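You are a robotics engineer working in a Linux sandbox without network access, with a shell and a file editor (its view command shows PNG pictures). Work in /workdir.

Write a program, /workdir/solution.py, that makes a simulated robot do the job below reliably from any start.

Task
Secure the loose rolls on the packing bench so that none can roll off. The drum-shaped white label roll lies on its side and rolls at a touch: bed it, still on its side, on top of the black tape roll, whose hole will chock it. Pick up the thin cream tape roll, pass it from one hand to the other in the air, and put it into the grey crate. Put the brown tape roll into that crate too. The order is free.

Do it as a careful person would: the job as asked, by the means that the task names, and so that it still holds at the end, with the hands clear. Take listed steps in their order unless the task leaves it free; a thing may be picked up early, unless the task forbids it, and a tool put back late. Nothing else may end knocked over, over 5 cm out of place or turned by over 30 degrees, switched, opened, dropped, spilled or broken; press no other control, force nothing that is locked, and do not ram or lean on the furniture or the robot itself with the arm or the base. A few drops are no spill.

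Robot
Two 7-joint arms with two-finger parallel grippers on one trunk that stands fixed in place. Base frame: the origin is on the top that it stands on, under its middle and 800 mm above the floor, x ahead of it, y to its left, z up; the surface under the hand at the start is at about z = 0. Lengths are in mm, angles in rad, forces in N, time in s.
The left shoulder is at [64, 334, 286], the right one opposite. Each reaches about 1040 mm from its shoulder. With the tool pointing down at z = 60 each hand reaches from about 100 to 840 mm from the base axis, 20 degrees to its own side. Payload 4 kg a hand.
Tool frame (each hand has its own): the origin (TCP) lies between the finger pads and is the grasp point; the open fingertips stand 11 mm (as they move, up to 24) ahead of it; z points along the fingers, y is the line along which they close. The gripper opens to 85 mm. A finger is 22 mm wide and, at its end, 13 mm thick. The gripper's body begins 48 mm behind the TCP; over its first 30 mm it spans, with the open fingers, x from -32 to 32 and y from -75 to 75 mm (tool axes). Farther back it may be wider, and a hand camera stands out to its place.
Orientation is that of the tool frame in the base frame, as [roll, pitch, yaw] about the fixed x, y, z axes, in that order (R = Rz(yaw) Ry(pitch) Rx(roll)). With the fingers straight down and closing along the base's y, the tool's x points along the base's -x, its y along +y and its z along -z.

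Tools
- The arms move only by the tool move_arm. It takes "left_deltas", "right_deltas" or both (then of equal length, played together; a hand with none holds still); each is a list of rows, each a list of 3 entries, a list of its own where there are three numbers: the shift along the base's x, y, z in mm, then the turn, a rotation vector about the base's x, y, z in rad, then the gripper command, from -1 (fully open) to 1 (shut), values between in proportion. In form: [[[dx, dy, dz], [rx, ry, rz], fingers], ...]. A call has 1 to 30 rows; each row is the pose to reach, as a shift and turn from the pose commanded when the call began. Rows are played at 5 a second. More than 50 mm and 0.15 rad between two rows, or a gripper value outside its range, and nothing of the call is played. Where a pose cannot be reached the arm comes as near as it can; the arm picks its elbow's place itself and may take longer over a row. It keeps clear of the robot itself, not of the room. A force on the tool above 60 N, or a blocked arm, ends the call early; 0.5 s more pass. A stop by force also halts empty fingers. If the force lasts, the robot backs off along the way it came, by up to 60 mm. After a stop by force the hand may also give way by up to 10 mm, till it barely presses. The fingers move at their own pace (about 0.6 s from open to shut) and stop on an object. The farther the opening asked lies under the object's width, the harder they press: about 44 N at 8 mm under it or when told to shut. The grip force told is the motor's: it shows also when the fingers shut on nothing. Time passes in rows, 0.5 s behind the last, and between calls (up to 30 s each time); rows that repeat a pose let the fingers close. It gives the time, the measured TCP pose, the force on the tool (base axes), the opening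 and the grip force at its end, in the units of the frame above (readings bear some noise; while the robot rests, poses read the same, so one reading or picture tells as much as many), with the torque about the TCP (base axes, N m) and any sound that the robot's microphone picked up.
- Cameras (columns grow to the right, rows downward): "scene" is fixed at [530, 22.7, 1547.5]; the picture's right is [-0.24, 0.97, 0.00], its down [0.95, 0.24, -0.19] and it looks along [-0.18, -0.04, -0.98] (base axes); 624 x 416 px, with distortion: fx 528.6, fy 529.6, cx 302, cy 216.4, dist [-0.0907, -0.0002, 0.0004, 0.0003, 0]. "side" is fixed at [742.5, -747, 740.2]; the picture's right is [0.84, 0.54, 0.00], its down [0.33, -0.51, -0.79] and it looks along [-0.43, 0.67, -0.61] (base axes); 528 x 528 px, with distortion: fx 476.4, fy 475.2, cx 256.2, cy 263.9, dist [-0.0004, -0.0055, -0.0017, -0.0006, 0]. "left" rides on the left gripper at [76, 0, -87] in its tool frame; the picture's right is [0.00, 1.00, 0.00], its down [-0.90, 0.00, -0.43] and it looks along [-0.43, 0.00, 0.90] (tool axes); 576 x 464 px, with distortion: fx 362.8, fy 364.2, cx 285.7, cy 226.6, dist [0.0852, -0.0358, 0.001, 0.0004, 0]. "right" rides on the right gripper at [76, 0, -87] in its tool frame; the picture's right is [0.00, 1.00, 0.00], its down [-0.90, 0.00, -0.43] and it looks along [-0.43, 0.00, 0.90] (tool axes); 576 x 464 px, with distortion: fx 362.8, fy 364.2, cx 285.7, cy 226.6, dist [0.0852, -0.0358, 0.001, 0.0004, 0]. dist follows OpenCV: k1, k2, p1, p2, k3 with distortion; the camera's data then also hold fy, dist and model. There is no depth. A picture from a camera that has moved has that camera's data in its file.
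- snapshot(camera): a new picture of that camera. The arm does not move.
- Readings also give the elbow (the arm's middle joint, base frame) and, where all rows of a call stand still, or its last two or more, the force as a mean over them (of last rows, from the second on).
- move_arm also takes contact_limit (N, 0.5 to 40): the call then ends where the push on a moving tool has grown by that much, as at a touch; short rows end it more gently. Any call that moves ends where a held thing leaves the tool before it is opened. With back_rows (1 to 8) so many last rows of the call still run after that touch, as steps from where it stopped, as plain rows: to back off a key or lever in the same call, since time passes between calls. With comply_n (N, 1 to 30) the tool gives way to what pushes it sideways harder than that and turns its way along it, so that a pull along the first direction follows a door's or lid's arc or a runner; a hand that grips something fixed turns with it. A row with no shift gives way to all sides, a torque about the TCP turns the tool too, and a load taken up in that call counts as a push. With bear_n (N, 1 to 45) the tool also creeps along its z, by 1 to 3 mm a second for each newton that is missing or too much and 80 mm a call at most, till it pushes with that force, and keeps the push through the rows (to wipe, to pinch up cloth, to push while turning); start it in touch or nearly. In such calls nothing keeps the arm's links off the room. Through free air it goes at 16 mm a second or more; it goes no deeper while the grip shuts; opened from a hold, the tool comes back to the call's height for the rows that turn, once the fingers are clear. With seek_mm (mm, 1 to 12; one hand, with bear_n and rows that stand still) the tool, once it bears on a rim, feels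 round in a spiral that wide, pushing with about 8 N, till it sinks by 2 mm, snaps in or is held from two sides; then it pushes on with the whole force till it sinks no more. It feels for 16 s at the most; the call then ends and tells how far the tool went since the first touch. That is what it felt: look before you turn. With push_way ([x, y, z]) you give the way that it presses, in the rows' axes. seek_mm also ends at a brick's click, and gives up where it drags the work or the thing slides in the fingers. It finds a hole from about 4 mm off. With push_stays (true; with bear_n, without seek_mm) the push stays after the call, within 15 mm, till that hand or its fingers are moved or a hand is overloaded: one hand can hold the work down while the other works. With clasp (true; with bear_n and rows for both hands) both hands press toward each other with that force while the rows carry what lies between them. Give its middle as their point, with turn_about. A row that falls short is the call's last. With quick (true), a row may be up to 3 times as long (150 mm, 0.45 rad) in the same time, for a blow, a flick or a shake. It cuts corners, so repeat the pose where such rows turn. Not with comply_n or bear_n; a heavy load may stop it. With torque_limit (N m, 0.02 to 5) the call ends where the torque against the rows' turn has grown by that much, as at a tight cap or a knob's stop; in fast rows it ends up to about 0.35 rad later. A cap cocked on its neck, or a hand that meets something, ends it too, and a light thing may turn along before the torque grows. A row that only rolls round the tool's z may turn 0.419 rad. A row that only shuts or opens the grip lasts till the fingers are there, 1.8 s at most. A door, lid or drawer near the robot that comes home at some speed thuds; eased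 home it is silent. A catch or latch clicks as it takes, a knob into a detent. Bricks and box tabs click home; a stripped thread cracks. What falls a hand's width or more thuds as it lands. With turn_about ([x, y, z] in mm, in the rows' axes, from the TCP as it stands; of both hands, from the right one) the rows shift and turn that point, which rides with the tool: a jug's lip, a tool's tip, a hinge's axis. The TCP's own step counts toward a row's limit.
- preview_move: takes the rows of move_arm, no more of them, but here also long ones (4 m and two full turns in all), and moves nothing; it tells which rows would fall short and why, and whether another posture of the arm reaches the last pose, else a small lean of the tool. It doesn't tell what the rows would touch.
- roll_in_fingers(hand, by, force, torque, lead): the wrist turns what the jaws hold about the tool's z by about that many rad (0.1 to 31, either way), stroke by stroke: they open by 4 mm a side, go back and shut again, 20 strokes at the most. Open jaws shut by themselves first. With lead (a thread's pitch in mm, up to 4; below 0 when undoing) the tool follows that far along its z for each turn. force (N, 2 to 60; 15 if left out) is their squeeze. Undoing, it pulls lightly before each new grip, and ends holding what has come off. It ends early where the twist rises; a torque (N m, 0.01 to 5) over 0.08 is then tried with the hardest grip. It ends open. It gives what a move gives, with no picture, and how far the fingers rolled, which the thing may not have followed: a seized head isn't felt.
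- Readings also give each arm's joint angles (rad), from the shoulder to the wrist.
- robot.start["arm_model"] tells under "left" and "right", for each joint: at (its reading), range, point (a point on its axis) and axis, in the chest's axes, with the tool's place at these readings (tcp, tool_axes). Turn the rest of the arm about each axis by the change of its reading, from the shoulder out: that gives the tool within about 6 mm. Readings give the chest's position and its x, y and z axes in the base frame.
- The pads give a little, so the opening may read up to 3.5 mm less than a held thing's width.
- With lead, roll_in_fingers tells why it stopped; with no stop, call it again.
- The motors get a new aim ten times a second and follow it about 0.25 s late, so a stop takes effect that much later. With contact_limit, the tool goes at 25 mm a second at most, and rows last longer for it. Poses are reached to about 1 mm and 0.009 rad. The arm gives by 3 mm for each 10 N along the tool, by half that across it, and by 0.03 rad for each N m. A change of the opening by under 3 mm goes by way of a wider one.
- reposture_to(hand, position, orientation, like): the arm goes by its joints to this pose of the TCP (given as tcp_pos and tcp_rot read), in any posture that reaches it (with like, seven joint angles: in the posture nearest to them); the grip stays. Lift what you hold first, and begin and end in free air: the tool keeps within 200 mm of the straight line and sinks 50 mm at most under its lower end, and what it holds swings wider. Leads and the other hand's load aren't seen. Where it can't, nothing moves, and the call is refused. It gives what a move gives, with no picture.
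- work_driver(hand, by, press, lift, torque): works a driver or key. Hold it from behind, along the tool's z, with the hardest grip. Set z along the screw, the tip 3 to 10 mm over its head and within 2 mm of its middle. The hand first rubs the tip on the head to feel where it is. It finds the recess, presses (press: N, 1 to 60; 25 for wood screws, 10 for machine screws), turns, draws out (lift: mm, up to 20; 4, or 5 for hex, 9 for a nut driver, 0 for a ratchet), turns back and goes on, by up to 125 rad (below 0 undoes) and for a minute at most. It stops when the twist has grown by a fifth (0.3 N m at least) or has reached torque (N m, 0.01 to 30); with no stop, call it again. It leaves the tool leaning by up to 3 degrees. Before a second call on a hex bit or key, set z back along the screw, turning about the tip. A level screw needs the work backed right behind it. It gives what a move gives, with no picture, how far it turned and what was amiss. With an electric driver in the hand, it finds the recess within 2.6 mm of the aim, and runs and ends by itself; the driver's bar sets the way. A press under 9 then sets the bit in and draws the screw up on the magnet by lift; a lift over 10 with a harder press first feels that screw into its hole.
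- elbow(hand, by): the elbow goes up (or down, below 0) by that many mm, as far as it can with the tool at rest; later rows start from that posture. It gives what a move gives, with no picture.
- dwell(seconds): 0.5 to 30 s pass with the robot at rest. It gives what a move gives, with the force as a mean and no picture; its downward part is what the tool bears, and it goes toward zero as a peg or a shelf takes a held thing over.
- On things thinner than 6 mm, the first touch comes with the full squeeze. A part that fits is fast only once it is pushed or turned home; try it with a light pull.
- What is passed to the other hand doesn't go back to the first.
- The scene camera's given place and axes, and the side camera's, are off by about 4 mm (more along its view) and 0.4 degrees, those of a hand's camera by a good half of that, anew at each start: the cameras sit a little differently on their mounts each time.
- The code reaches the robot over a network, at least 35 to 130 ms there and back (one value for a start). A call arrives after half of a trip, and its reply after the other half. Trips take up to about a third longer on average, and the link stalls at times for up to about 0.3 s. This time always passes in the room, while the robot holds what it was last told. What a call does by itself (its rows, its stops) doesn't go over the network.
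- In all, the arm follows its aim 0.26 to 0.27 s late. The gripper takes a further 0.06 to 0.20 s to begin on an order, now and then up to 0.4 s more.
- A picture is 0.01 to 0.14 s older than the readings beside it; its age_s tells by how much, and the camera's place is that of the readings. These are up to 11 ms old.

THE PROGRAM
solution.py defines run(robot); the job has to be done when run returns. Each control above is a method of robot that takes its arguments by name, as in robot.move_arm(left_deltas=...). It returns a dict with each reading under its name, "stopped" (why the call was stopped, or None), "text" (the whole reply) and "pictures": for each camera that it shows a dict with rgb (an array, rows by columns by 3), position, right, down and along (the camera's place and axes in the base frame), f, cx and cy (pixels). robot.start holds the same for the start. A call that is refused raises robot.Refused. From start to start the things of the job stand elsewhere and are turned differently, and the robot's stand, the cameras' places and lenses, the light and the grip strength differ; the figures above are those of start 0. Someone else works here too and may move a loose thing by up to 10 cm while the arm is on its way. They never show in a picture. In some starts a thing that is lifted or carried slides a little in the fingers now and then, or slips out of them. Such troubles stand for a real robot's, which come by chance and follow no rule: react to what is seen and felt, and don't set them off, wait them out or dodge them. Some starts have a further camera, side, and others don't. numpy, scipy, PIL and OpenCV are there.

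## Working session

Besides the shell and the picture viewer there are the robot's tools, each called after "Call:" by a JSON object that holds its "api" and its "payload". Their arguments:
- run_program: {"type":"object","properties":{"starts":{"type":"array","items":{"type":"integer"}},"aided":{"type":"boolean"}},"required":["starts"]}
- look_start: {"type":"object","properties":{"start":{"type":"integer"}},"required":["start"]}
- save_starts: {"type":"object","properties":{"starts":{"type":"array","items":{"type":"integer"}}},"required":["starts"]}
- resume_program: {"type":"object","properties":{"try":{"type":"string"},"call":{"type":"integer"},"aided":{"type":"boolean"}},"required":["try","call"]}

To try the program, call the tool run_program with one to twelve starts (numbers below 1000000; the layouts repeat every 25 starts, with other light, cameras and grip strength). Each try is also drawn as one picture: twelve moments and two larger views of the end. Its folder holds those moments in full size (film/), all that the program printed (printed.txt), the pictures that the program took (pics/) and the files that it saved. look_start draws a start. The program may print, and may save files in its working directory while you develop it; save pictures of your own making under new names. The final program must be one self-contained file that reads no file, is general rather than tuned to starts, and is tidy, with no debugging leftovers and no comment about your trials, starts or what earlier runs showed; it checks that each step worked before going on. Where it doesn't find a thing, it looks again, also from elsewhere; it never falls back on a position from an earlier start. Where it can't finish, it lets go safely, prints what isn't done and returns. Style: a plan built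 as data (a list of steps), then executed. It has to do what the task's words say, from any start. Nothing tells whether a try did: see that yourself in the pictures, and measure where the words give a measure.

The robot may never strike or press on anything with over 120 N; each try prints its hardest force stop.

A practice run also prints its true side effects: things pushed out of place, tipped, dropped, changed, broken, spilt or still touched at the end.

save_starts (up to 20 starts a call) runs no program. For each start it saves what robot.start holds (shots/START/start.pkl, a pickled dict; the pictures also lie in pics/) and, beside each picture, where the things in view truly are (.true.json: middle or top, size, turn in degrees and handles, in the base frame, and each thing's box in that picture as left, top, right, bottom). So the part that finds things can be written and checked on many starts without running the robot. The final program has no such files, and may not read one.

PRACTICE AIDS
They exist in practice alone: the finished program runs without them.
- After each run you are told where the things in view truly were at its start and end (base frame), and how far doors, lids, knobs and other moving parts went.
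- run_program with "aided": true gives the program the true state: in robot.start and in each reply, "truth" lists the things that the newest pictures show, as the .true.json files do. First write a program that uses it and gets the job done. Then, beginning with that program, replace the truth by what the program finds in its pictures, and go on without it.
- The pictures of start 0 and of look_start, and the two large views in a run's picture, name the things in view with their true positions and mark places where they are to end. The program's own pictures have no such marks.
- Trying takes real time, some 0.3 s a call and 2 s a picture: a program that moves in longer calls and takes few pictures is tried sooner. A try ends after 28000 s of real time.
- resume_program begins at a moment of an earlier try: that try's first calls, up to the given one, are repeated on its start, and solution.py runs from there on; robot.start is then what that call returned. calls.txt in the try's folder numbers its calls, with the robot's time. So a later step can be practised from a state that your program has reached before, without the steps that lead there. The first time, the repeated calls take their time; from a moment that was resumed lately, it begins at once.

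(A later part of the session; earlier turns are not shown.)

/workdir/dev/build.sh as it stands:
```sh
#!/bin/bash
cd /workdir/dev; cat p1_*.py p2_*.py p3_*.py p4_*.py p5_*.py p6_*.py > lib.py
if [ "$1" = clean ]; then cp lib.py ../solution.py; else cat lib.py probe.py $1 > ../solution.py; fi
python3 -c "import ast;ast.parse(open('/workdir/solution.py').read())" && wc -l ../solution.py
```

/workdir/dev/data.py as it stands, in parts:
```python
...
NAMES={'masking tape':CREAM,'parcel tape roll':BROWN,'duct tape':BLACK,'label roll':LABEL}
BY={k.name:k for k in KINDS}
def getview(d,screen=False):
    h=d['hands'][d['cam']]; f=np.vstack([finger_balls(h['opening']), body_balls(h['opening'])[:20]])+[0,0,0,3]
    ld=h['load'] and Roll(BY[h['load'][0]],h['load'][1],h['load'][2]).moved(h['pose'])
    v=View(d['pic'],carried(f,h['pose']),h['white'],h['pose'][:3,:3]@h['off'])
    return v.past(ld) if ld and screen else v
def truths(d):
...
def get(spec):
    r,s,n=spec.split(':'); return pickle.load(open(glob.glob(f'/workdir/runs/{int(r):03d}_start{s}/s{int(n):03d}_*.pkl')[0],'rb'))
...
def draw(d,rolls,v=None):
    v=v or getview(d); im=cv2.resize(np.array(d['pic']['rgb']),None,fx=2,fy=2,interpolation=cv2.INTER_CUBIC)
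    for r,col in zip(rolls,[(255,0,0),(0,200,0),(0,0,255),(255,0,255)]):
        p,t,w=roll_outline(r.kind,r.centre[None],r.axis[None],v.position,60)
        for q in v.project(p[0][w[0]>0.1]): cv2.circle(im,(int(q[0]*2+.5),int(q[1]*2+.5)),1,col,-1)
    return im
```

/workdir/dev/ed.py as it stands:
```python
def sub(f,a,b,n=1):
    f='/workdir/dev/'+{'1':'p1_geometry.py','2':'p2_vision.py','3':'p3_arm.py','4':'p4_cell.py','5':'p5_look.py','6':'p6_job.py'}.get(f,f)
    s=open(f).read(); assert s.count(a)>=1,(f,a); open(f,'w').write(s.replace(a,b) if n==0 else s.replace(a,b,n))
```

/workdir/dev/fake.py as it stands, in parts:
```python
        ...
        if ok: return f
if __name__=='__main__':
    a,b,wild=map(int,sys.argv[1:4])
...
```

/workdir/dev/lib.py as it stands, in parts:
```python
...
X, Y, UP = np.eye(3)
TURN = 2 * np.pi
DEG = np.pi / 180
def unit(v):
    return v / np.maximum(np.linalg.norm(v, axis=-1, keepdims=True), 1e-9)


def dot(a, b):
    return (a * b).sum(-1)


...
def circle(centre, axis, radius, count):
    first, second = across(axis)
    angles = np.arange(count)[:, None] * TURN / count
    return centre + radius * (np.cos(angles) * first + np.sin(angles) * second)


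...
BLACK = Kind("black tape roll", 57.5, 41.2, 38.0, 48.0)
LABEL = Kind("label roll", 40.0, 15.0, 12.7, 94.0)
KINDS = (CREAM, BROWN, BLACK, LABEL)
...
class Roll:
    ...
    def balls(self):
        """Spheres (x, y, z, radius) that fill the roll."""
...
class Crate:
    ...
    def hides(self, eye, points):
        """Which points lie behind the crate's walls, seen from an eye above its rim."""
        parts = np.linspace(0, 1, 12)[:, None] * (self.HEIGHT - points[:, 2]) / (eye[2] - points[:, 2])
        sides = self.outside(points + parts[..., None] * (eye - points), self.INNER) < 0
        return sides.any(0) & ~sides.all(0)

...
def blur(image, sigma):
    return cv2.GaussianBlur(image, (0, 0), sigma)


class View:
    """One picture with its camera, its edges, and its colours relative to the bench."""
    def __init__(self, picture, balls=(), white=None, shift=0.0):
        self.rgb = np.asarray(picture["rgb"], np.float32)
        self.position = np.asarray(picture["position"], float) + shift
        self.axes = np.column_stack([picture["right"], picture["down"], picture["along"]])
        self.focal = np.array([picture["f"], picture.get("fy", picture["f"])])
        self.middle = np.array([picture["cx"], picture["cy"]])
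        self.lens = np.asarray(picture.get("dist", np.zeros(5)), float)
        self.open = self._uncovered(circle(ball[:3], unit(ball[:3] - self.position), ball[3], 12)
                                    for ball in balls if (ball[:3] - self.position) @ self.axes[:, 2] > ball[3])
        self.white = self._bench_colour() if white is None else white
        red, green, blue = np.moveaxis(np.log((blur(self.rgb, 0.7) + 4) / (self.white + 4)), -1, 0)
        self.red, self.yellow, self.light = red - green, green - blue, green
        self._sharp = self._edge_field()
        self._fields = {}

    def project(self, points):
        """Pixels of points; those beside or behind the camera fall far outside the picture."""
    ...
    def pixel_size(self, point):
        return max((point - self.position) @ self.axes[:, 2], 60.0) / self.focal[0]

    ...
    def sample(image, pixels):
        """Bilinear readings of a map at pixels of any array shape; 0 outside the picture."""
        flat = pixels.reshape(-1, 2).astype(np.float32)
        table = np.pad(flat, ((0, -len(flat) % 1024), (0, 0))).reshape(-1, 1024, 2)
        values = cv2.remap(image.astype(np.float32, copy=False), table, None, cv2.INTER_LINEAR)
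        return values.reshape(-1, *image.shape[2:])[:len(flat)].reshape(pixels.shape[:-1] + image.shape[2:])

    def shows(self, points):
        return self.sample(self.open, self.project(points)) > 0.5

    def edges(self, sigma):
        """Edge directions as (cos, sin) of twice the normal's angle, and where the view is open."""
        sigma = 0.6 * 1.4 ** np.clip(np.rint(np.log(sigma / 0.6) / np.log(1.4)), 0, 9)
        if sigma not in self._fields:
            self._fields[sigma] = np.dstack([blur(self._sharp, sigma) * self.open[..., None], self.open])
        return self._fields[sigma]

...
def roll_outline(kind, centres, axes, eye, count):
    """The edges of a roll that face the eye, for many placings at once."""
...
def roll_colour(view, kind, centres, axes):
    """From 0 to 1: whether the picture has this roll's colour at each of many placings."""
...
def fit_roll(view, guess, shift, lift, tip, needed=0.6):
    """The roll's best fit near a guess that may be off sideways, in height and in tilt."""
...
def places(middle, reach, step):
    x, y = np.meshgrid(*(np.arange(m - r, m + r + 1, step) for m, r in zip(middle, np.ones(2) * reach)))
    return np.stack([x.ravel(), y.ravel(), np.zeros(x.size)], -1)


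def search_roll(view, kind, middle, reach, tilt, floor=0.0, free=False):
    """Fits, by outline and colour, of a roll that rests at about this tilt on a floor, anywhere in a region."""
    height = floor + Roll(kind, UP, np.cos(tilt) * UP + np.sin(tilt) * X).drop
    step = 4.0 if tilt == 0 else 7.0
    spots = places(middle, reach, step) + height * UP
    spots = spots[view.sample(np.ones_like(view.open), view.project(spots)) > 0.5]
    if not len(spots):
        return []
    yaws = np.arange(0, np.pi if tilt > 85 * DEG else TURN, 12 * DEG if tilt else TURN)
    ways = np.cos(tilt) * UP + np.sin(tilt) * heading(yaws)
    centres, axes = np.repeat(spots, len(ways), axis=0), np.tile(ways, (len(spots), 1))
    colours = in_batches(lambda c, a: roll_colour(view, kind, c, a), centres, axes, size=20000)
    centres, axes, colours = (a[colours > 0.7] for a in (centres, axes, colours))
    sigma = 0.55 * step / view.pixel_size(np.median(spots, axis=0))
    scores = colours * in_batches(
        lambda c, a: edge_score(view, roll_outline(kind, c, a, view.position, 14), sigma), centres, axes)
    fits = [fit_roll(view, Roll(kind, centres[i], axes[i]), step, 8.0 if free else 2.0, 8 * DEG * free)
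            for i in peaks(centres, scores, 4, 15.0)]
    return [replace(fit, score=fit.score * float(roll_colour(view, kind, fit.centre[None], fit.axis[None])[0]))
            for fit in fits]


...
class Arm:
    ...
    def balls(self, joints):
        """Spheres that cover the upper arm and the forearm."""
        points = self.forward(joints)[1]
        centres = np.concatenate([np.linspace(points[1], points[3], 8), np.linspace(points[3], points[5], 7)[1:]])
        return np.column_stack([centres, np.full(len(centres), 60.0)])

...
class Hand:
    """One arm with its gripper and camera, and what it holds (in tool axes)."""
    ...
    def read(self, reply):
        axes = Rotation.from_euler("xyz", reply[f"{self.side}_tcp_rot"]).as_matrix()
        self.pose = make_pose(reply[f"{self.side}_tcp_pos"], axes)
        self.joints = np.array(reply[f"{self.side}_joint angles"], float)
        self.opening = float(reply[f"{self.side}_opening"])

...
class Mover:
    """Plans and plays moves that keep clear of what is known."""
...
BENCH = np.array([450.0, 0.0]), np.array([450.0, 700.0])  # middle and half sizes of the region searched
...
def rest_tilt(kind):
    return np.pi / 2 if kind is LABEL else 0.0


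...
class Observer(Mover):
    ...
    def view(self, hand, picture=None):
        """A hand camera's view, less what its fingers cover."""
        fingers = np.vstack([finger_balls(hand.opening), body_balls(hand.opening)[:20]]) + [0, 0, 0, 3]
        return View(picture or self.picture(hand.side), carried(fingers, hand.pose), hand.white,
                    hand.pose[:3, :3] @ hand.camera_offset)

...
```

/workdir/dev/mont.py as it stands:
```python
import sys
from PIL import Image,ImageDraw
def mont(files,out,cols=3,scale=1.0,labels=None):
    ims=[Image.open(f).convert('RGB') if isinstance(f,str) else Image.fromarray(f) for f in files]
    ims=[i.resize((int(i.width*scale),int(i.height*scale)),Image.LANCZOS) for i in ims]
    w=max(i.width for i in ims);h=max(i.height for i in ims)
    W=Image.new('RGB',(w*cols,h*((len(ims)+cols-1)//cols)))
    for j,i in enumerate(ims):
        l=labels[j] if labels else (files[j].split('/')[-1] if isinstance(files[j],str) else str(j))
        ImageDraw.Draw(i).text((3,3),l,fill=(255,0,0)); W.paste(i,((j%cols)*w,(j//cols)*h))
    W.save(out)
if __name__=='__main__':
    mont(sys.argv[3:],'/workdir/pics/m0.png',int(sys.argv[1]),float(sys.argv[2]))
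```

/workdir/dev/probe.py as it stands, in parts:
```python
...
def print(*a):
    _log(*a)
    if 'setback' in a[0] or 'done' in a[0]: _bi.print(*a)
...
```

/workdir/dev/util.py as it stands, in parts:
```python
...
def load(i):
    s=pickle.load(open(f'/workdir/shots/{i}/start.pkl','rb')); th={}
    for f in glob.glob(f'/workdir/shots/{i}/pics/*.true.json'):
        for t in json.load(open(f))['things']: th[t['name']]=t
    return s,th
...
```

```bash
cd /workdir/runs; grep -h "carton" 008_*/log.txt; sed -n '/pick up the label/,$p' 008_start17/log.txt | cut -c1-170 | head -50; for s in 2 19; do echo == $s; sed -n '/pick up the label/,$p' 008_start$s/log.txt | grep -v "  m #" | cut -c1-170 | head -20; done
```

```text
    carton (array([ -170., -1000.]), array([ 410., -560.]), np.int64(2103))
    carton (array([ -90., -920.]), array([ 660., -560.]), np.int64(1925))
    carton (array([ -200., -1000.]), array([ 400., -550.]), np.int64(2363))
    carton (array([  -80., -1000.]), array([ 410., -560.]), np.int64(1708))
    carton (array([ -90., -920.]), array([ 510., -560.]), np.int64(1826))
    carton (array([ -160., -1000.]), array([ 500., -560.]), np.int64(2165))
    carton (array([ -90., -920.]), array([ 510., -560.]), np.int64(1844))
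    carton (array([ -200., -1000.]), array([ 390., -550.]), np.int64(2010))
    carton (array([-100., -940.]), array([ 410., -560.]), np.int64(1755))
    carton (array([-160., -920.]), array([ 510., -550.]), np.int64(1908))
    carton (array([-200., -920.]), array([ 510., -560.]), np.int64(2135))
    carton (array([ -200., -1000.]), array([ 400., -570.]), np.int64(1921))
pick up the label roll
      m #88 t190.1 move r [ 412 -399  485] o38.5 F[-1.  -0.7 -0.6] q[-0.1  0.1  0.1  1.1 -0.   1.9 -1.3]  
      m #89 t192.0 move r [ 412 -401  486] o85.0 F[-0.6  0.5  0.7] q[-0.1  0.1  0.1  1.1 -0.   1.9 -1.3]  
    chose the rest pose: right cost 0 0.1s slant 0 x[ 0. -1.  0.]
      m #91 t195.2 move l [218 484 136] o85.2 F[-0.8 -0.3  1. ] q[-0.2  0.3  0.4  2.2  0.1  0.9 -1. ]  
    chose the label roll: left cost 11 0.1s slant 20 x[0. 1. 0.]
    spot #92 9.9s ('None', 'label roll')
  setback: the label roll is not where it was seen
pick up the label roll
      m #94 t210.5 move l [219 487 329] o85.2 F[-1.5 -0.2  0.1] q[-0.2  0.   0.4  1.8  0.2  1.6 -1. ]  
      m #95 t213.7 repo l [184 587 487] o85.2 F[0.  0.7 0.6] q[-1.1 -0.   0.   1.3  0.   1.9 -0.5]  
    chose a lookout: left cost 1 0.1s slant 0 x[0. 1. 0.]
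    spot #97 40.3s label s0.43 c[645.7 305.5  69.4] tilt88.4 yaw47 ERR[347.7 485.5  29.4] T(158,3)
      m #99 t250.1 move l [671 336 167] o85.2 F[-0.5 -0.1 -0.6] q[-0.2  1.2 -0.4  0.5  0.1  1.8 -0.8]  
    chose the label roll: left cost 34 0.1s slant 22 x[ 0.6  0.7 -0.4]
    spot #100 11.2s ('None', 'label roll')
  setback: the label roll is not where it was seen
pick up the label roll
      m #102 t266.9 move l [670 333 327] o85.2 F[ 0.2 -0.5  0.3] q[-0.3  0.8 -0.5  0.8  0.   1.6 -0.8]  
      m #103 t269.6 repo l [479 413 456] o85.2 F[ 0.3  0.7 -0.7] q[-0.4  0.  -0.1  1.4 -0.1  1.4 -1.3]  
    chose a lookout: left cost 14 0.4s slant 20 x[ 0.  1. -0.]
    spot #105 57.1s label s0.47 c[462.6 486.2  71.3] tilt83.6 yaw90 ERR[164.6 666.2  31.3] T(158,3)
      m #107 t304.3 move l [463 497 176] o85.2 F[-0.4 -0.3 -0.4] q[-0.4  0.5  0.1  1.7 -0.2  1.  -1. ]  
    chose the label roll: left cost 5 0.1s slant 6 x[ 0.   1.  -0.1]
    spot #108 11.1s ('None', 'label roll')
  setback: the label roll is not where it was seen
pick up the label roll
      m #111 t321.7 move l [376 536 484] o85.2 F[ 0.2  1.  -0.4] q[-0.3  0.2  0.3  1.1 -0.1  1.9 -2. ]  
    chose a lookout: left cost 4 0.1s slant 0 x[-0.9  0.5  0. ]
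    spot #113 36.9s label s0.36 c[677.7  31.   65.8] tilt48.8 yaw2 ERR[379.7 211.   25.8] T(158,3)
      m #115 t357.3 move l [411 400 486] o85.2 F[ 0.5 -0.1  0.2] q[-0.1  0.1  0.1  1.1 -0.   1.9 -1.4]  
    chose the rest pose: left cost 0 0.1s slant 0 x[0. 1. 0.]
      m #117 t361.2 move r [667 -41 134] o85.0 F[-1.1 -0.3  0.4] q[ 0.1  0.9 -0.   1.3 -1.   0.9 -2.1]  
    chose the label roll: right cost 56 0.1s slant 47 x[-0.8 -0.3 -0.5]
    spot #118 12.6s label s0.31 c[778.3 -37.7  65.2] tilt83.2 yaw99 ERR[480.3 142.3  25.2] T(158,3)
    locate #118 12.8s label s0.31 c[778.3 -37.7  65.2] tilt83.2 yaw99 ERR[480.3 142.3  25.2] T(158,3)
  setback: the label roll has moved
pick up the label roll
      m #120 t378.6 move r [744 -55 162] o85.0 F[-0.3  0.  -0.2] q[ 0.5  0.9  0.2  1.  -0.3  0.9 -1.6]  
    chose the label roll: right cost 16 0.1s slant 21 x[ 0.2 -1.  -0.1]
    spot #121 12.9s ('None', 'label roll')
  setback: the label roll is not where it was seen
pick up the label roll
      m #124 t397.8 move r [ 628 -198  443] o85.0 F[-0.3 -0.2  0.4] q[ 0.4  0.4  0.3  1.  -0.2  1.4 -1.7]  
    chose a lookout: right cost 11 0.1s slant 20 x[ 0.  -1.  -0.1]
    spot #126 47.2s label s0.31 c[822.1 728.9  59.9] tilt70.1 yaw2 ERR[524.1 908.9  19.9] T(158,3)
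      m #128 t431.9 move r [ 408 -403  485] o85.0 F[0.1 0.5 0.7] q[ 0.1  0.1  0.4  1.2 -0.1  1.9 -1.3]  
    chose the rest pose: right cost 0 0.1s slant 0 x[ 0. -1.  0.]
      m #130 t436.3 move l [795 677 142] o85.2 F[-0.1 -1.   0.2] q[-0.3  1.1 -0.   0.7  0.5  0.9 -0.1]  
    chose the label roll: left cost 24 0.1s slant 35 x[0.9 0.  0.3]
== 2
pick up the label roll
    chose the rest pose: right cost 0 0.1s slant 0 x[ 0. -1.  0.]
    chose the label roll: left cost 0 0.1s slant 0 x[ 0.  1. -0.]
    spot #92 11.5s ('None', 'label roll')
  setback: the label roll is not where it was seen
pick up the label roll
    chose a lookout: left cost 4 0.4s slant 0 x[-0.9  0.5  0. ]
    spot #97 48.1s label s0.36 c[689.1  46.7  52.8] tilt48.6 yaw1 ERR[360.1 240.7  12.8] T(148,3)
    chose the label roll: left cost 71 0.2s slant 33 x[0.9 0.2 0.4]
    spot #100 11.9s ('None', 'label roll')
  setback: the label roll is not where it was seen
pick up the label roll
    chose a lookout: left cost 14 0.1s slant 20 x[0.5 0.9 0. ]
    spot #105 6.6s label s0.50 c[ 325.2 -196.8   40. ] tilt90.0 yaw149 ERR[-3.8 -2.8  0. ] T(148,3)
    chose the rest pose: left cost 0 0.1s slant 0 x[0. 1. 0.]
    chose the label roll: right cost 4 0.1s slant 0 x[ 0.9 -0.5  0. ]
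    locate #110 0.2s label s0.48 c[ 329.  -193.9   40. ] tilt90.0 yaw148 ERR[-0.   0.1  0. ] T(148,3)
    locate #112 0.2s label s0.43 c[ 329.1 -193.8   40. ] tilt90.0 yaw148 ERR[0.1 0.2 0. ] T(148,3)
    in_air #118 0.3s label s0.48 c[ 329.8 -194.2  119.8] tilt89.8 yaw148 ERR[-0.2 -0.2 -0.2] T(148,3)
    load right label [ 0.8 -0.2 -2.4] [-57.3  -0.2  -0. ]
== 19
pick up the label roll
    chose the rest pose: right cost 0 0.1s slant 0 x[ 0. -1.  0.]
    chose the label roll: left cost 0 0.1s slant 0 x[-0.  1.  0.]
    spot #88 12.1s label s0.31 c[560.2 455.3  44.6] tilt75.7 yaw180 ERR[260.2 623.3   4.6] T(40,3)
    locate #88 12.3s label s0.31 c[560.2 455.3  44.6] tilt75.7 yaw180 ERR[260.2 623.3   4.6] T(40,3)
  setback: the label roll has moved
pick up the label roll
    chose the label roll: left cost 15 0.1s slant 17 x[ 1.  -0.   0.2]
    spot #91 11.3s ('None', 'label roll')
  setback: the label roll is not where it was seen
pick up the label roll
    chose a lookout: left cost 11 0.3s slant 20 x[ 0.9 -0.   0.3]
    spot #96 40.6s label s0.37 c[452.4 480.5  55. ] tilt87.6 yaw180 ERR[152.4 648.5  15. ] T(40,3)
    chose the label roll: left cost 3 0.1s slant 2 x[ 1. -0. -0.]
    spot #99 9.6s label s0.35 c[300.8 380.6  50.3] tilt74.9 yaw89 ERR[  0.8 548.6  10.3] T(40,3)
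    locate #99 9.9s label s0.35 c[300.8 380.6  50.3] tilt74.9 yaw89 ERR[  0.8 548.6  10.3] T(40,3)
  setback: the label roll has moved
pick up the label roll
    chose the label roll: left cost 14 0.1s slant 15 x[ 0.   1.  -0.3]
    spot #103 12.9s label s0.30 c[335.4 463.   40. ] tilt90.0 yaw180 ERR[ 35.4 631.    0. ] T(40,3)
```

```bash
cd /workdir/runs; sed -n '/pass the cream/,/pick up the brown/p' 008_start21/log.txt | cut -c1-190 | head -48; ls 008_start21/*.pkl | tr '\n' ' ' | sed 's/008_start21.//g'; cd ../dev; ls ../runs/008_start17/*.pkl | head -5
```

```text
pass the cream tape roll to the other hand
      m #33 t90.3 move r [ 349 -256  291] o18.5 F[0.6 0.  0.2] q[ 0.1  0.  -0.1  1.9  0.   1.2 -1.8]  
      INJECT cream mid
      m #34 t94.9 move r [406  21 350] o0.1 F[0.7 0.  0.5] q[ 0.1  0.2 -0.1  2.2 -1.6  1.   0.1] the held thing left the tool (forced) 
      m #36 t97.8 move r [407  20 350] o28.8 F[ 0.2 -0.8 -0.7] q[ 0.1  0.2 -0.1  2.2 -1.6  1.   0.1]  
  setback: the cream tape roll slipped out of the right hand
pick up the cream tape roll
      m #39 t104.4 move r [ 409 -400  484] o28.8 F[-0.6  0.4 -0.1] q[-0.1  0.1  0.1  1.1 -0.   1.9 -1.4]  
      m #40 t105.6 move r [ 409 -399  484] o85.3 F[-0.6 -0.9 -0.4] q[-0.1  0.1  0.1  1.1 -0.   1.9 -1.4]  
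    chose the rest pose: right cost 0 0.1s slant 0 x[ 0. -1.  0.]
      m #42 t108.0 move l [377 126 486] o85.1 F[ 1.1 -0.1 -0.5] q[ 0.4  0.2 -0.3  1.1  0.1  1.9 -2.2]  
    chose a lookout: left cost 0 0.1s slant 0 x[0. 1. 0.]
    spot #44 59.0s cream s0.38 c[ 412.7 -565.7   67.3] tilt88.9 yaw1 ERR[ -61.3 -550.7   13.3] T(33,116)
      m #46 t141.9 move l [410 400 485] o85.1 F[0.4 0.2 0.8] q[-0.2  0.1  0.1  1.1 -0.   1.9 -1.4]  
    chose the rest pose: left cost 0 0.1s slant 0 x[0. 1. 0.]
      m #47 t145.3 repo r [ 413 -454  330] o85.3 F[-0.5  0.2  0.4] q[ 0.6  0.2  0.4  1.9  0.7  1.3 -2. ]  
      m #48 t146.8 move r [ 414 -455  178] o85.3 F[-0.1 -0.4 -1.1] q[ 0.6  0.5  0.5  2.1  0.7  0.9 -2.3]  
      m #49 t148.1 move r [ 413 -455  178] o51.2 F[ 0.1  0.  -0.6] q[ 0.6  0.5  0.5  2.1  0.7  0.9 -2.3]  
    chose the cream tape roll: right cost 83 0.5s slant 45 x[ 0.  -0.7  0.7]
    spot #50 11.4s cream s0.31 c[ 301.  -511.5   88.6] tilt69.3 yaw90 ERR[-173.  -496.5   34.6] T(33,116)
    locate #50 11.7s cream s0.31 c[ 301.  -511.5   88.6] tilt69.3 yaw90 ERR[-173.  -496.5   34.6] T(33,116)
  setback: the cream tape roll has moved
pick up the cream tape roll
      m #52 t164.7 move r [ 300 -455  236] o51.2 F[-1.6  0.3  0.6] q[ 0.3 -0.1  0.4  2.2  0.5  1.  -0.2]  
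    chose the cream tape roll: right cost 83 0.2s slant 21 x[ 1.  0. -0.]
    spot #53 10.0s ('None', 'cream tape roll')
  setback: the cream tape roll is not where it was seen
pick up the cream tape roll
      m #56 t187.3 move r [ 219 -325  453] o51.2 F[-0.5  0.6 -0.3] q[ 0.7 -0.5 -0.   1.8  0.3  1.8  0.4]  
      m #57 t188.5 move r [ 219 -325  453] o85.0 F[ 0.  -0.1  0.4] q[ 0.7 -0.5 -0.   1.8  0.3  1.8  0.4]  
    chose a lookout: right cost 14 6.4s slant 20 x[ 0.5  0.9 -0. ]
    spot #59 30.2s cream s0.36 c[ 770.5 -701.7   43.7] tilt44.3 yaw179 ERR[ 296.5 -686.7  -10.3] T(33,116)
      m #61 t226.9 move r [ 410 -400  486] o85.0 F[ 0.4 -0.1 -0.3] q[ 0.1  0.1  0.3  1.1 -0.   1.9 -1.3]  
    chose the rest pose: right cost 0 0.1s slant 0 x[ 0. -1.  0.]
  setback: no clear way to the cream tape roll
pick up the cream tape roll
  setback: no clear way to the cream tape roll
pick up the cream tape roll
  setback: no clear way to the cream tape roll
pick up the cream tape roll
  setback: no clear way to the cream tape roll
pick up the cream tape roll
  setback: no clear way to the cream tape roll
pick up the cream tape roll
  setback: no clear way to the cream tape roll
pick up the brown tape roll
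not done: pick up the cream tape roll; pass the cream tape roll to the other hand; put the cream tape roll into the crate
cpu 523
s003_left.pkl s005_left.pkl s009_right.pkl s011_right.pkl s013_scene.pkl s017_left.pkl s023_right.pkl s025_right.pkl s031_right.pkl s044_left.pkl s050_right.pkl s053_right.pkl s059_right.pkl s065_right.pkl s067_right.pkl s073_right.pkl s078_right.pkl s085_right.pkl s091_left.pkl s096_left.pkl s101_right.pkl s107_left.pkl s110_scene.pkl s114_left.pkl s117_left.pkl s122_left.pkl s125_left.pkl s130_right.pkl s135_left.pkl s140_left.pkl s145_right.pkl s147_right.pkl s153_right.pkl s156_right.pkl s158_right.pkl s161_right.pkl s168_right.pkl s174_left.pkl s180_right.pkl start.pkl ../runs/008_start17/s003_left.pkl
../runs/008_start17/s005_left.pkl
../runs/008_start17/s009_right.pkl
../runs/008_start17/s011_right.pkl
../runs/008_start17/s013_scene.pkl
```

```bash
cd /workdir/dev; python3 - <<'E'
import glob,pickle
from mont import mont
fs=sorted(glob.glob('/workdir/runs/008_start17/s[0-9]*.pkl')); a=fs[:4]+[f for f in fs if any(k in f for k in('s092','s105'))]
fs=sorted(glob.glob('/workdir/runs/008_start21/s[0-9]*.pkl')); a+=[f for f in fs if 36<int(f.split('/')[-1][1:4])<62][:3]
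mont([pickle.load(open(f,'rb'))['pic']['rgb'] for f in a],'/workdir/pics/m0.png',3,0.9,[f[-22:] for f in a])
E
```

```text
(no output)
```

View /workdir/pics/m0.png

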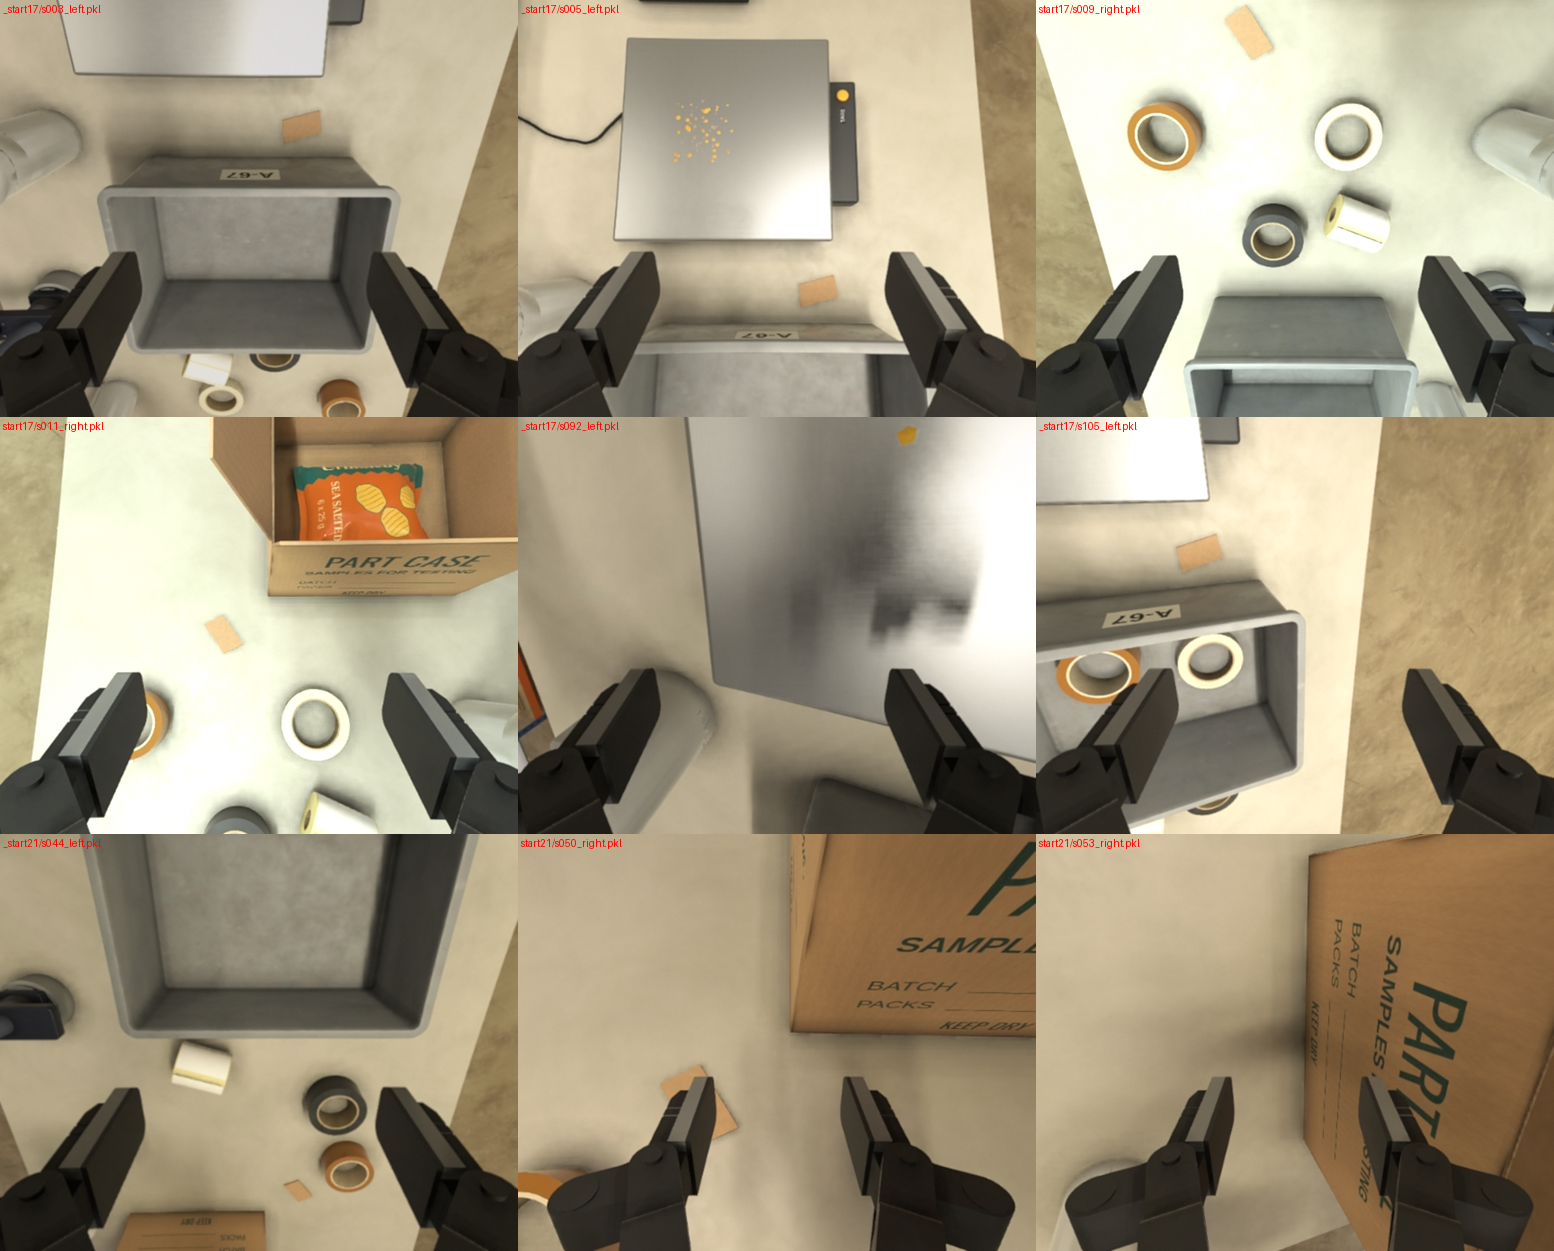

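```bash
cd /workdir/dev; python3 - <<'E'
from ed import sub
sub('2','''def search_roll(view, kind, middle, reach, tilt, floor=0.0, free=False):''','''def busy(view, centres, radius):
    """How much edge lies within a radius of each centre, less what runs in one direction."""
    disc = np.concatenate([circle(0, view.axes[:, 2], radius * ring / 3, 6 * ring) for ring in (1, 2, 3)])
    sigma = radius / 5 / view.pixel_size(np.median(centres, axis=0))
    field = np.dstack([view.sharp, np.linalg.norm(view.sharp, axis=-1)]) * view.open[..., None]
    sums = view.sample(blur(field, sigma), view.project(centres[:, None] + disc)).mean(1)
    return (sums[:, 2] - np.linalg.norm(sums[:, :2], axis=1)) * sigma


def search_roll(view, kind, middle, reach, tilt, floor=0.0, free=False):''')
sub('2','self._sharp','self.sharp',0)
E
./build.sh; cat >> data.py <<'E'
_ST={}
def anyview(f,d):
    if d['cam']!='scene': return getview(d)
    run=f.rsplit('/',1)[0]; st=pickle.load(open(run+'/start.pkl','rb')); hs=[Hand(st,s) for s in('left','right')]
    for h in hs: h.pose,h.joints,h.opening=(d['hands'][h.side][k] for k in('pose','joints','opening'))
    return View(d['pic'],np.vstack([h.balls() for h in hs]+[Mover.MAST]))
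def every(pat):
    for f in sorted(glob.glob(f'/workdir/runs/{pat}/s[0-9]*.pkl')): yield f,pickle.load(open(f,'rb'))
E
cat > t10.py <<'E'
from data import *
out={}
for f,d in every('00[78]_*'):
    if int(f.split('/')[-1][1:4])>20 and 'look_with' not in d['by']: continue
    v=anyview(f,d); T=truths(d)
    for k,(r,w) in T.items():
        if v.shows(r.balls()[:,:3]).mean()>0.9 and fit_roll(v,r,3,2,0).score>0.3: out.setdefault((d['cam']=='scene',k.name),[]).append(busy(v,r.centre[None],k.radius+4)[0])
    sp=places(*BENCH,14)+20*UP; sp=sp[v.shows(sp)]
    out.setdefault((d['cam']=='scene','all'),[]).extend(busy(v,sp,60)[::20])
for k,a in out.items(): print(k,len(a),np.percentile(a,[0,2,10,25,50,75,90]).round(3))
E
python3 t10.py
```

```text
1599 ../solution.py
(True, 'label roll') 31 [0.2  0.2  0.2  0.21 0.21 0.24 0.26]
(True, 'black tape roll') 33 [0.76 0.78 0.79 0.8  0.82 0.86 0.9 ]
(True, 'cream tape roll') 28 [0.68 0.68 0.7  0.72 0.75 0.78 0.81]
(True, 'brown tape roll') 34 [0.69 0.7  0.71 0.73 0.76 0.84 0.89]
(True, 'all') 9264 [0.01 0.04 0.09 0.14 0.2  0.29 0.4 ]
(False, 'cream tape roll') 121 [0.45 0.52 0.56 0.64 1.02 1.06 1.11]
(False, 'all') 25299 [0.01 0.07 0.11 0.17 0.25 0.37 0.53]
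(False, 'label roll') 96 [0.14 0.19 0.22 0.32 0.41 0.53 0.62]
(False, 'black tape roll') 50 [0.57 0.58 0.68 0.74 0.89 0.94 1.02]
(False, 'brown tape roll') 91 [0.59 0.6  0.66 0.71 0.97 1.06 1.13]
```

```bash
cd /workdir/dev; python3 - <<'E'
import re
s=open('p2_vision.py').read()
a=s.index('def busy('); b=s.index('def search_roll(')
s=(s[:a]+s[b:]).replace('self.sharp','self._sharp'); open('p2_vision.py','w').write(s)
E
./build.sh; cat > neg.py <<'E'
from data import *
import sys,time
cv2.setNumThreads(1)
part=int(sys.argv[1]); rng=np.random.default_rng(5)
al=[(f,d) for f,d in every('008_*')]
far=[x for x in al if int(x[0].split('/')[-1][1:4])<20 or 'find' in x[1]['by'] or '_hints' in x[1]['by']]
near=[x for x in al if x not in far and x[1]['cam']!='scene'] if 0 else [x for x in al if not any(x is y for y in far) and x[1]['cam']!='scene']
jobs=[(far[i],True) for i in rng.permutation(len(far))[:40]]+[(near[i],False) for i in rng.permutation(len(near))[:24]]
jobs=[jobs[i] for i in rng.permutation(len(jobs))][part::2]; out=[]
for (f,d),isfar in jobs:
    v=anyview(f,d); t=time.time()
    for k in KINDS:
        usual=rest_tilt(k)
        for tilt,floor,free in [(usual,0,False),(np.pi/2-usual,0,True),(usual,48,True)]+[(rng.choice([20,45,70])*DEG,0,True)]:
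            if isfar: reg=BENCH if not free else (np.array([450,rng.choice([-350,350])]),np.array([450,350]))
            else: reg=((v.position+v.axes[:,2]*200)[:2],130)
            out+=[(f,k.name,r.centre,r.axis,r.score,free) for r in search_roll(v,k,*reg,tilt,floor,free) if r.score>0.2]
    print(f,len(out),round(time.time()-t),flush=True); pickle.dump(out,open(f'neg{part}.pkl','wb'))
E
export OMP_NUM_THREADS=1 OPENBLAS_NUM_THREADS=1; python3 neg.py 0 > n0.txt 2>&1 & python3 neg.py 1 > n1.txt 2>&1; wait; tail -2 n0.txt n1.txt
```

```text
1590 ../solution.py
Still running in the background as job /tmp/bash_jobs.1000/f4cdc5f7f699 (pid 3503).
```

```bash
cd /workdir/dev; tail -n 2 n0.txt; tail -n 2 n1.txt; cat > feat.py <<'E'
from data import *
import sys,collections
cv2.setNumThreads(1)
def detail(view,roll,sigma=0.6):
    p,t,w=[a[0] for a in roll_outline(roll.kind,roll.centre[None],roll.axis[None],view.position,72)]
    px=view.project(p); d=view.project(p+0.2*t)-px; du,dv=d.T
    field=view.sample(view.edges(sigma),px); m=(field[:,0]*(dv*dv-du*du)-2*field[:,1]*du*dv)/(du*du+dv*dv+1e-9)
    return px,d,w,m,field[:,2]
def feats(view,roll):
    px,d,w,m,seen=detail(view,roll); c=view.project(roll.centre); o=px-c
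    n=unit(d[:,::-1]*[1,-1]); n=n*np.sign(dot(n,o)+1e-9)[:,None]
    out={}
    out['edge']=(w@m)/max(w@seen,.6*w.sum()); out['seen']=w@seen/w.sum()
    ang=np.arctan2(n[:,1],n[:,0]); dirs=np.arange(16)*TURN/16
    K=np.clip(np.cos(ang-dirs[:,None])-0.7,0,None)*w
    sec=(K@m+0.02*0.2*w.sum()*.05)/(K@seen+0.02*w.sum()*.05); s=np.sort(sec)
    out['min']=s[0]; out['low4']=s[:4].mean(); out['low8']=s[:8].mean()
    out['col']=roll_colour(view,roll.kind,roll.centre[None],roll.axis[None])[0]
    if roll.kind is LABEL:
        s_=view.position-roll.centre; tw=unit(s_-(s_@roll.axis)*roll.axis); sd=np.cross(roll.axis,tw); a=np.linspace(-1.1,1.1,45)[:,None]
        P=roll.centre+(40*(np.cos(a)*tw+np.sin(a)*sd))[:,None]+np.linspace(-36,36,9)[:,None]*roll.axis; q=view.project(P)
        Y=view.sample(view.yellow,q); prof=np.percentile(Y,25,axis=1); out['stripe']=prof.max()-np.percentile(np.median(Y,1),30)
        L=view.sample(view.light,q); out['light']=np.percentile(L,70); out['ymed']=np.percentile(Y,30)
    return out
if __name__=='__main__':
    rows=[]; neg=collections.defaultdict(list)
    for p in(0,1):
        for x in pickle.load(open(f'neg{p}.pkl','rb')): neg[x[0]].append(x[1:])
    for i,(f,d) in enumerate(every('00[78]_*')):
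        if f not in neg and i%3 and int(f.split('/')[-1][1:4])>20: continue
        v=anyview(f,d); T=truths(d); tn={NAMES[t['name']]:np.array(t['centre']) for t in d['truth'] or [] if t['name'] in NAMES}
        for k,(r,w) in T.items():
            if v.shows(r.balls()[:,:3]).mean()>0.75 and (r.centre-v.position)@v.axes[:,2]>50:
                cr=d['crate'] and Crate(*d['crate']) or Crate(np.array([400,160,0.]),X); b=r.balls()[:,:3]
                if w!='held' and cr.hides(v.position,b).mean()>0.1 or (k is BLACK and LABEL in T and np.linalg.norm(T[LABEL][0].centre-r.centre)<130 and T[LABEL][1]!='bench'): continue
                fit=fit_roll(v,r,5 if d['cam']=='scene' else 2.5,2,3*DEG*(w in('held','bed')))
                rows.append(dict(f=f,kind=k.name,pos=w,fit=(fit.centre,fit.axis),px=v.pixel_size(r.centre),**feats(v,fit)))
        for kn,c,a,s,free in neg.get(f,[]):
            k=BY[kn]
            if k in tn and np.linalg.norm(np.cross(unit(c-v.position),tn[k]-v.position))<45: continue
            r=Roll(k,c,a); rows.append(dict(f=f,kind=kn,pos='NEG' if not free else 'NEGfree',fit=(c,a),px=v.pixel_size(c),other=any(np.linalg.norm(np.cross(unit(c-v.position),t-v.position))<60 for t in tn.values()),**feats(v,r)))
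    pickle.dump(rows,open('feat.pkl','wb'))
E
time python3 feat.py; cat > fs.py <<'E'
import pickle,numpy as np
np.set_printoptions(precision=2,suppress=True,linewidth=200)
R=pickle.load(open('feat.pkl','rb'))
for k in sorted({r['kind'] for r in R}):
    print(k)
    for p in('bench','crate','bed','held','NEG','NEGfree'):
        a=[r for r in R if r['kind']==k and r['pos']==p and not r.get('other') and (r['edge']*r['col']>0.28 or p[0]!='N')]
        if a: print(f'  {p:8}{len(a):4}',*[f"{n}{np.percentile([r[n] for r in a],[50,90,100] if p[0]=='N' else [1,5,50])}" for n in('edge','min','low4','low8','col','stripe','light') if n in a[0]])
E
python3 fs.py
```

```text
/workdir/runs/008_start19/s141_right.pkl 661 9
/workdir/runs/008_start18/s058_left.pkl 670 11
/workdir/runs/008_start1/s009_right.pkl 692 42
/workdir/runs/008_start15/s005_left.pkl 705 16
black tape roll
  bench     80 edge[0.2  0.35 0.46] min[-0.01  0.18  0.38] low4[0.   0.19 0.4 ] low8[0.04 0.24 0.42] col[0.48 1.   1.  ]
  NEGfree  105 edge[0.36 0.5  0.57] min[-0.05  0.01  0.2 ] low4[-0.03  0.04  0.2 ] low8[0.01 0.19 0.33] col[1. 1. 1.]
brown tape roll
  bench    129 edge[0.26 0.38 0.45] min[0.07 0.26 0.37] low4[0.12 0.27 0.39] low8[0.17 0.32 0.41] col[0.14 1.   1.  ]
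  crate     28 edge[0.44 0.45 0.53] min[0.23 0.33 0.46] low4[0.32 0.35 0.48] low8[0.37 0.39 0.5 ] col[1. 1. 1.]
  NEGfree    1 edge[0.29 0.29 0.29] min[-0.05 -0.05 -0.05] low4[-0.01 -0.01 -0.01] low8[0.09 0.09 0.09] col[1. 1. 1.]
cream tape roll
  bench    140 edge[0.37 0.45 0.5 ] min[0.08 0.35 0.43] low4[0.16 0.38 0.45] low8[0.25 0.41 0.46] col[0.81 1.   1.  ]
  crate     29 edge[0.49 0.5  0.55] min[0.4  0.43 0.48] low4[0.42 0.46 0.49] low8[0.44 0.47 0.5 ] col[1. 1. 1.]
  held      13 edge[0.41 0.43 0.47] min[0.32 0.33 0.39] low4[0.34 0.34 0.4 ] low8[0.37 0.38 0.42] col[0.04 0.21 0.82]
  NEGfree  151 edge[0.35 0.41 0.57] min[-0.11 -0.05  0.04] low4[-0.08 -0.02  0.05] low8[-0.02  0.04  0.13] col[1. 1. 1.]
label roll
  bench    114 edge[0.18 0.25 0.44] min[-0.07  0.03  0.26] low4[-0.05  0.08  0.31] low8[0.01 0.12 0.36] col[0.3  0.94 1.  ] stripe[0.08 0.14 0.24] light[-0.23 -0.06  0.2 ]
  bed       24 edge[0.26 0.27 0.5 ] min[0.07 0.11 0.28] low4[0.1  0.14 0.35] low8[0.14 0.18 0.41] col[0.88 1.   1.  ] stripe[0.13 0.2  0.28] light[-0.03 -0.01  0.19]
  held      46 edge[0.43 0.43 0.47] min[0.12 0.14 0.28] low4[0.2  0.22 0.31] low8[0.28 0.29 0.36] col[1. 1. 1.] stripe[0.   0.   0.02] light[-0.02  0.    0.  ]
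  NEG       35 edge[0.34 0.38 0.42] min[-0.02  0.    0.04] low4[-0.    0.02  0.04] low8[0.02 0.06 0.12] col[1. 1. 1.] stripe[0.   0.03 0.04] light[0.   0.27 0.35]
  NEGfree   94 edge[0.36 0.41 0.48] min[-0.03  0.01  0.05] low4[-0.02  0.03  0.07] low8[0.03 0.08 0.12] col[1. 1. 1.] stripe[0.   0.05 0.16] light[0.03 0.18 0.35]
real	1m45.459s
user	1m43.829s
sys	0m1.355s
```

```bash
cd /workdir/dev; cat > fs2.py <<'E'
from data import *
from mont import mont
R=pickle.load(open('feat.pkl','rb')); ims=[];nm=[]
for r in R:
    if r['pos'][0]!='N' and (r['low4']<0.13 or r['edge']<0.3) and r['kind']!='x':
        print(r['f'][14:],r['kind'],r['pos'],*[f"{n} {r[n]:.2f}" for n in('edge','low4','low8','seen','col')])
        d=pickle.load(open(r['f'],'rb')); v=anyview(r['f'],d); roll=Roll(BY[r['kind']],*r['fit']); im=draw(d,[roll],v); c=(v.project(roll.centre)*2).astype(int); h=int(150/r['px'])
        im=cv2.copyMakeBorder(im,h,h,h,h,0)[c[1]:c[1]+2*h,c[0]:c[0]+2*h]; ims.append(cv2.resize(im,(260,260))); nm.append(r['f'][17:-4])
mont(ims[:30],'/workdir/pics/m0.png',6,1,nm[:30])
E
python3 fs2.py
```

```text
007_start10/s004_left.pkl brown tape roll bench edge 0.21 low4 -0.01 low8 0.05 seen 1.00 col 0.95
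007_start10/s012_left.pkl black tape roll bench edge 0.13 low4 -0.04 low8 -0.01 seen 1.00 col 1.00
007_start14/s012_left.pkl label roll bench edge 0.25 low4 0.09 low8 0.12 seen 1.00 col 0.89
007_start4/s012_left.pkl label roll bench edge 0.28 low4 0.11 low8 0.16 seen 1.00 col 1.00
007_start5/s121_left.pkl label roll bed edge 0.26 low4 0.13 low8 0.17 seen 1.00 col 1.00
007_start6/s012_left.pkl black tape roll bench edge 0.22 low4 0.01 low8 0.05 seen 1.00 col 1.00
007_start7/s147_right.pkl black tape roll bench edge 0.26 low4 0.01 low8 0.06 seen 1.00 col 0.64
007_start8/s001_scene.pkl cream tape roll bench edge 0.19 low4 0.16 low8 0.16 seen 1.00 col 1.00
007_start8/s009_scene.pkl label roll bench edge 0.18 low4 -0.16 low8 -0.04 seen 1.00 col 1.00
007_start9/s012_left.pkl brown tape roll bench edge 0.24 low4 0.08 low8 0.12 seen 1.00 col 0.94
007_start9/s161_left.pkl label roll bed edge 0.26 low4 0.09 low8 0.13 seen 1.00 col 1.00
008_start13/s003_left.pkl label roll bench edge 0.18 low4 -0.03 low8 0.00 seen 1.00 col 0.47
008_start13/s018_left.pkl label roll bench edge 0.24 low4 -0.06 low8 0.05 seen 0.63 col 0.27
008_start13/s116_right.pkl label roll bench edge 0.46 low4 0.11 low8 0.26 seen 1.00 col 1.00
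008_start15/s003_left.pkl label roll bench edge 0.23 low4 0.02 low8 0.08 seen 1.00 col 0.24
008_start15/s003_left.pkl cream tape roll bench edge 0.36 low4 0.10 low8 0.24 seen 0.93 col 1.00
008_start16/s017_left.pkl label roll bench edge 0.26 low4 0.08 low8 0.13 seen 0.52 col 1.00
008_start17/s003_left.pkl label roll bench edge 0.21 low4 0.09 low8 0.12 seen 1.00 col 1.00
008_start18/s017_left.pkl label roll bench edge 0.21 low4 0.05 low8 0.10 seen 1.00 col 0.83
008_start2/s003_left.pkl label roll bench edge 0.28 low4 0.15 low8 0.20 seen 1.00 col 1.00
```

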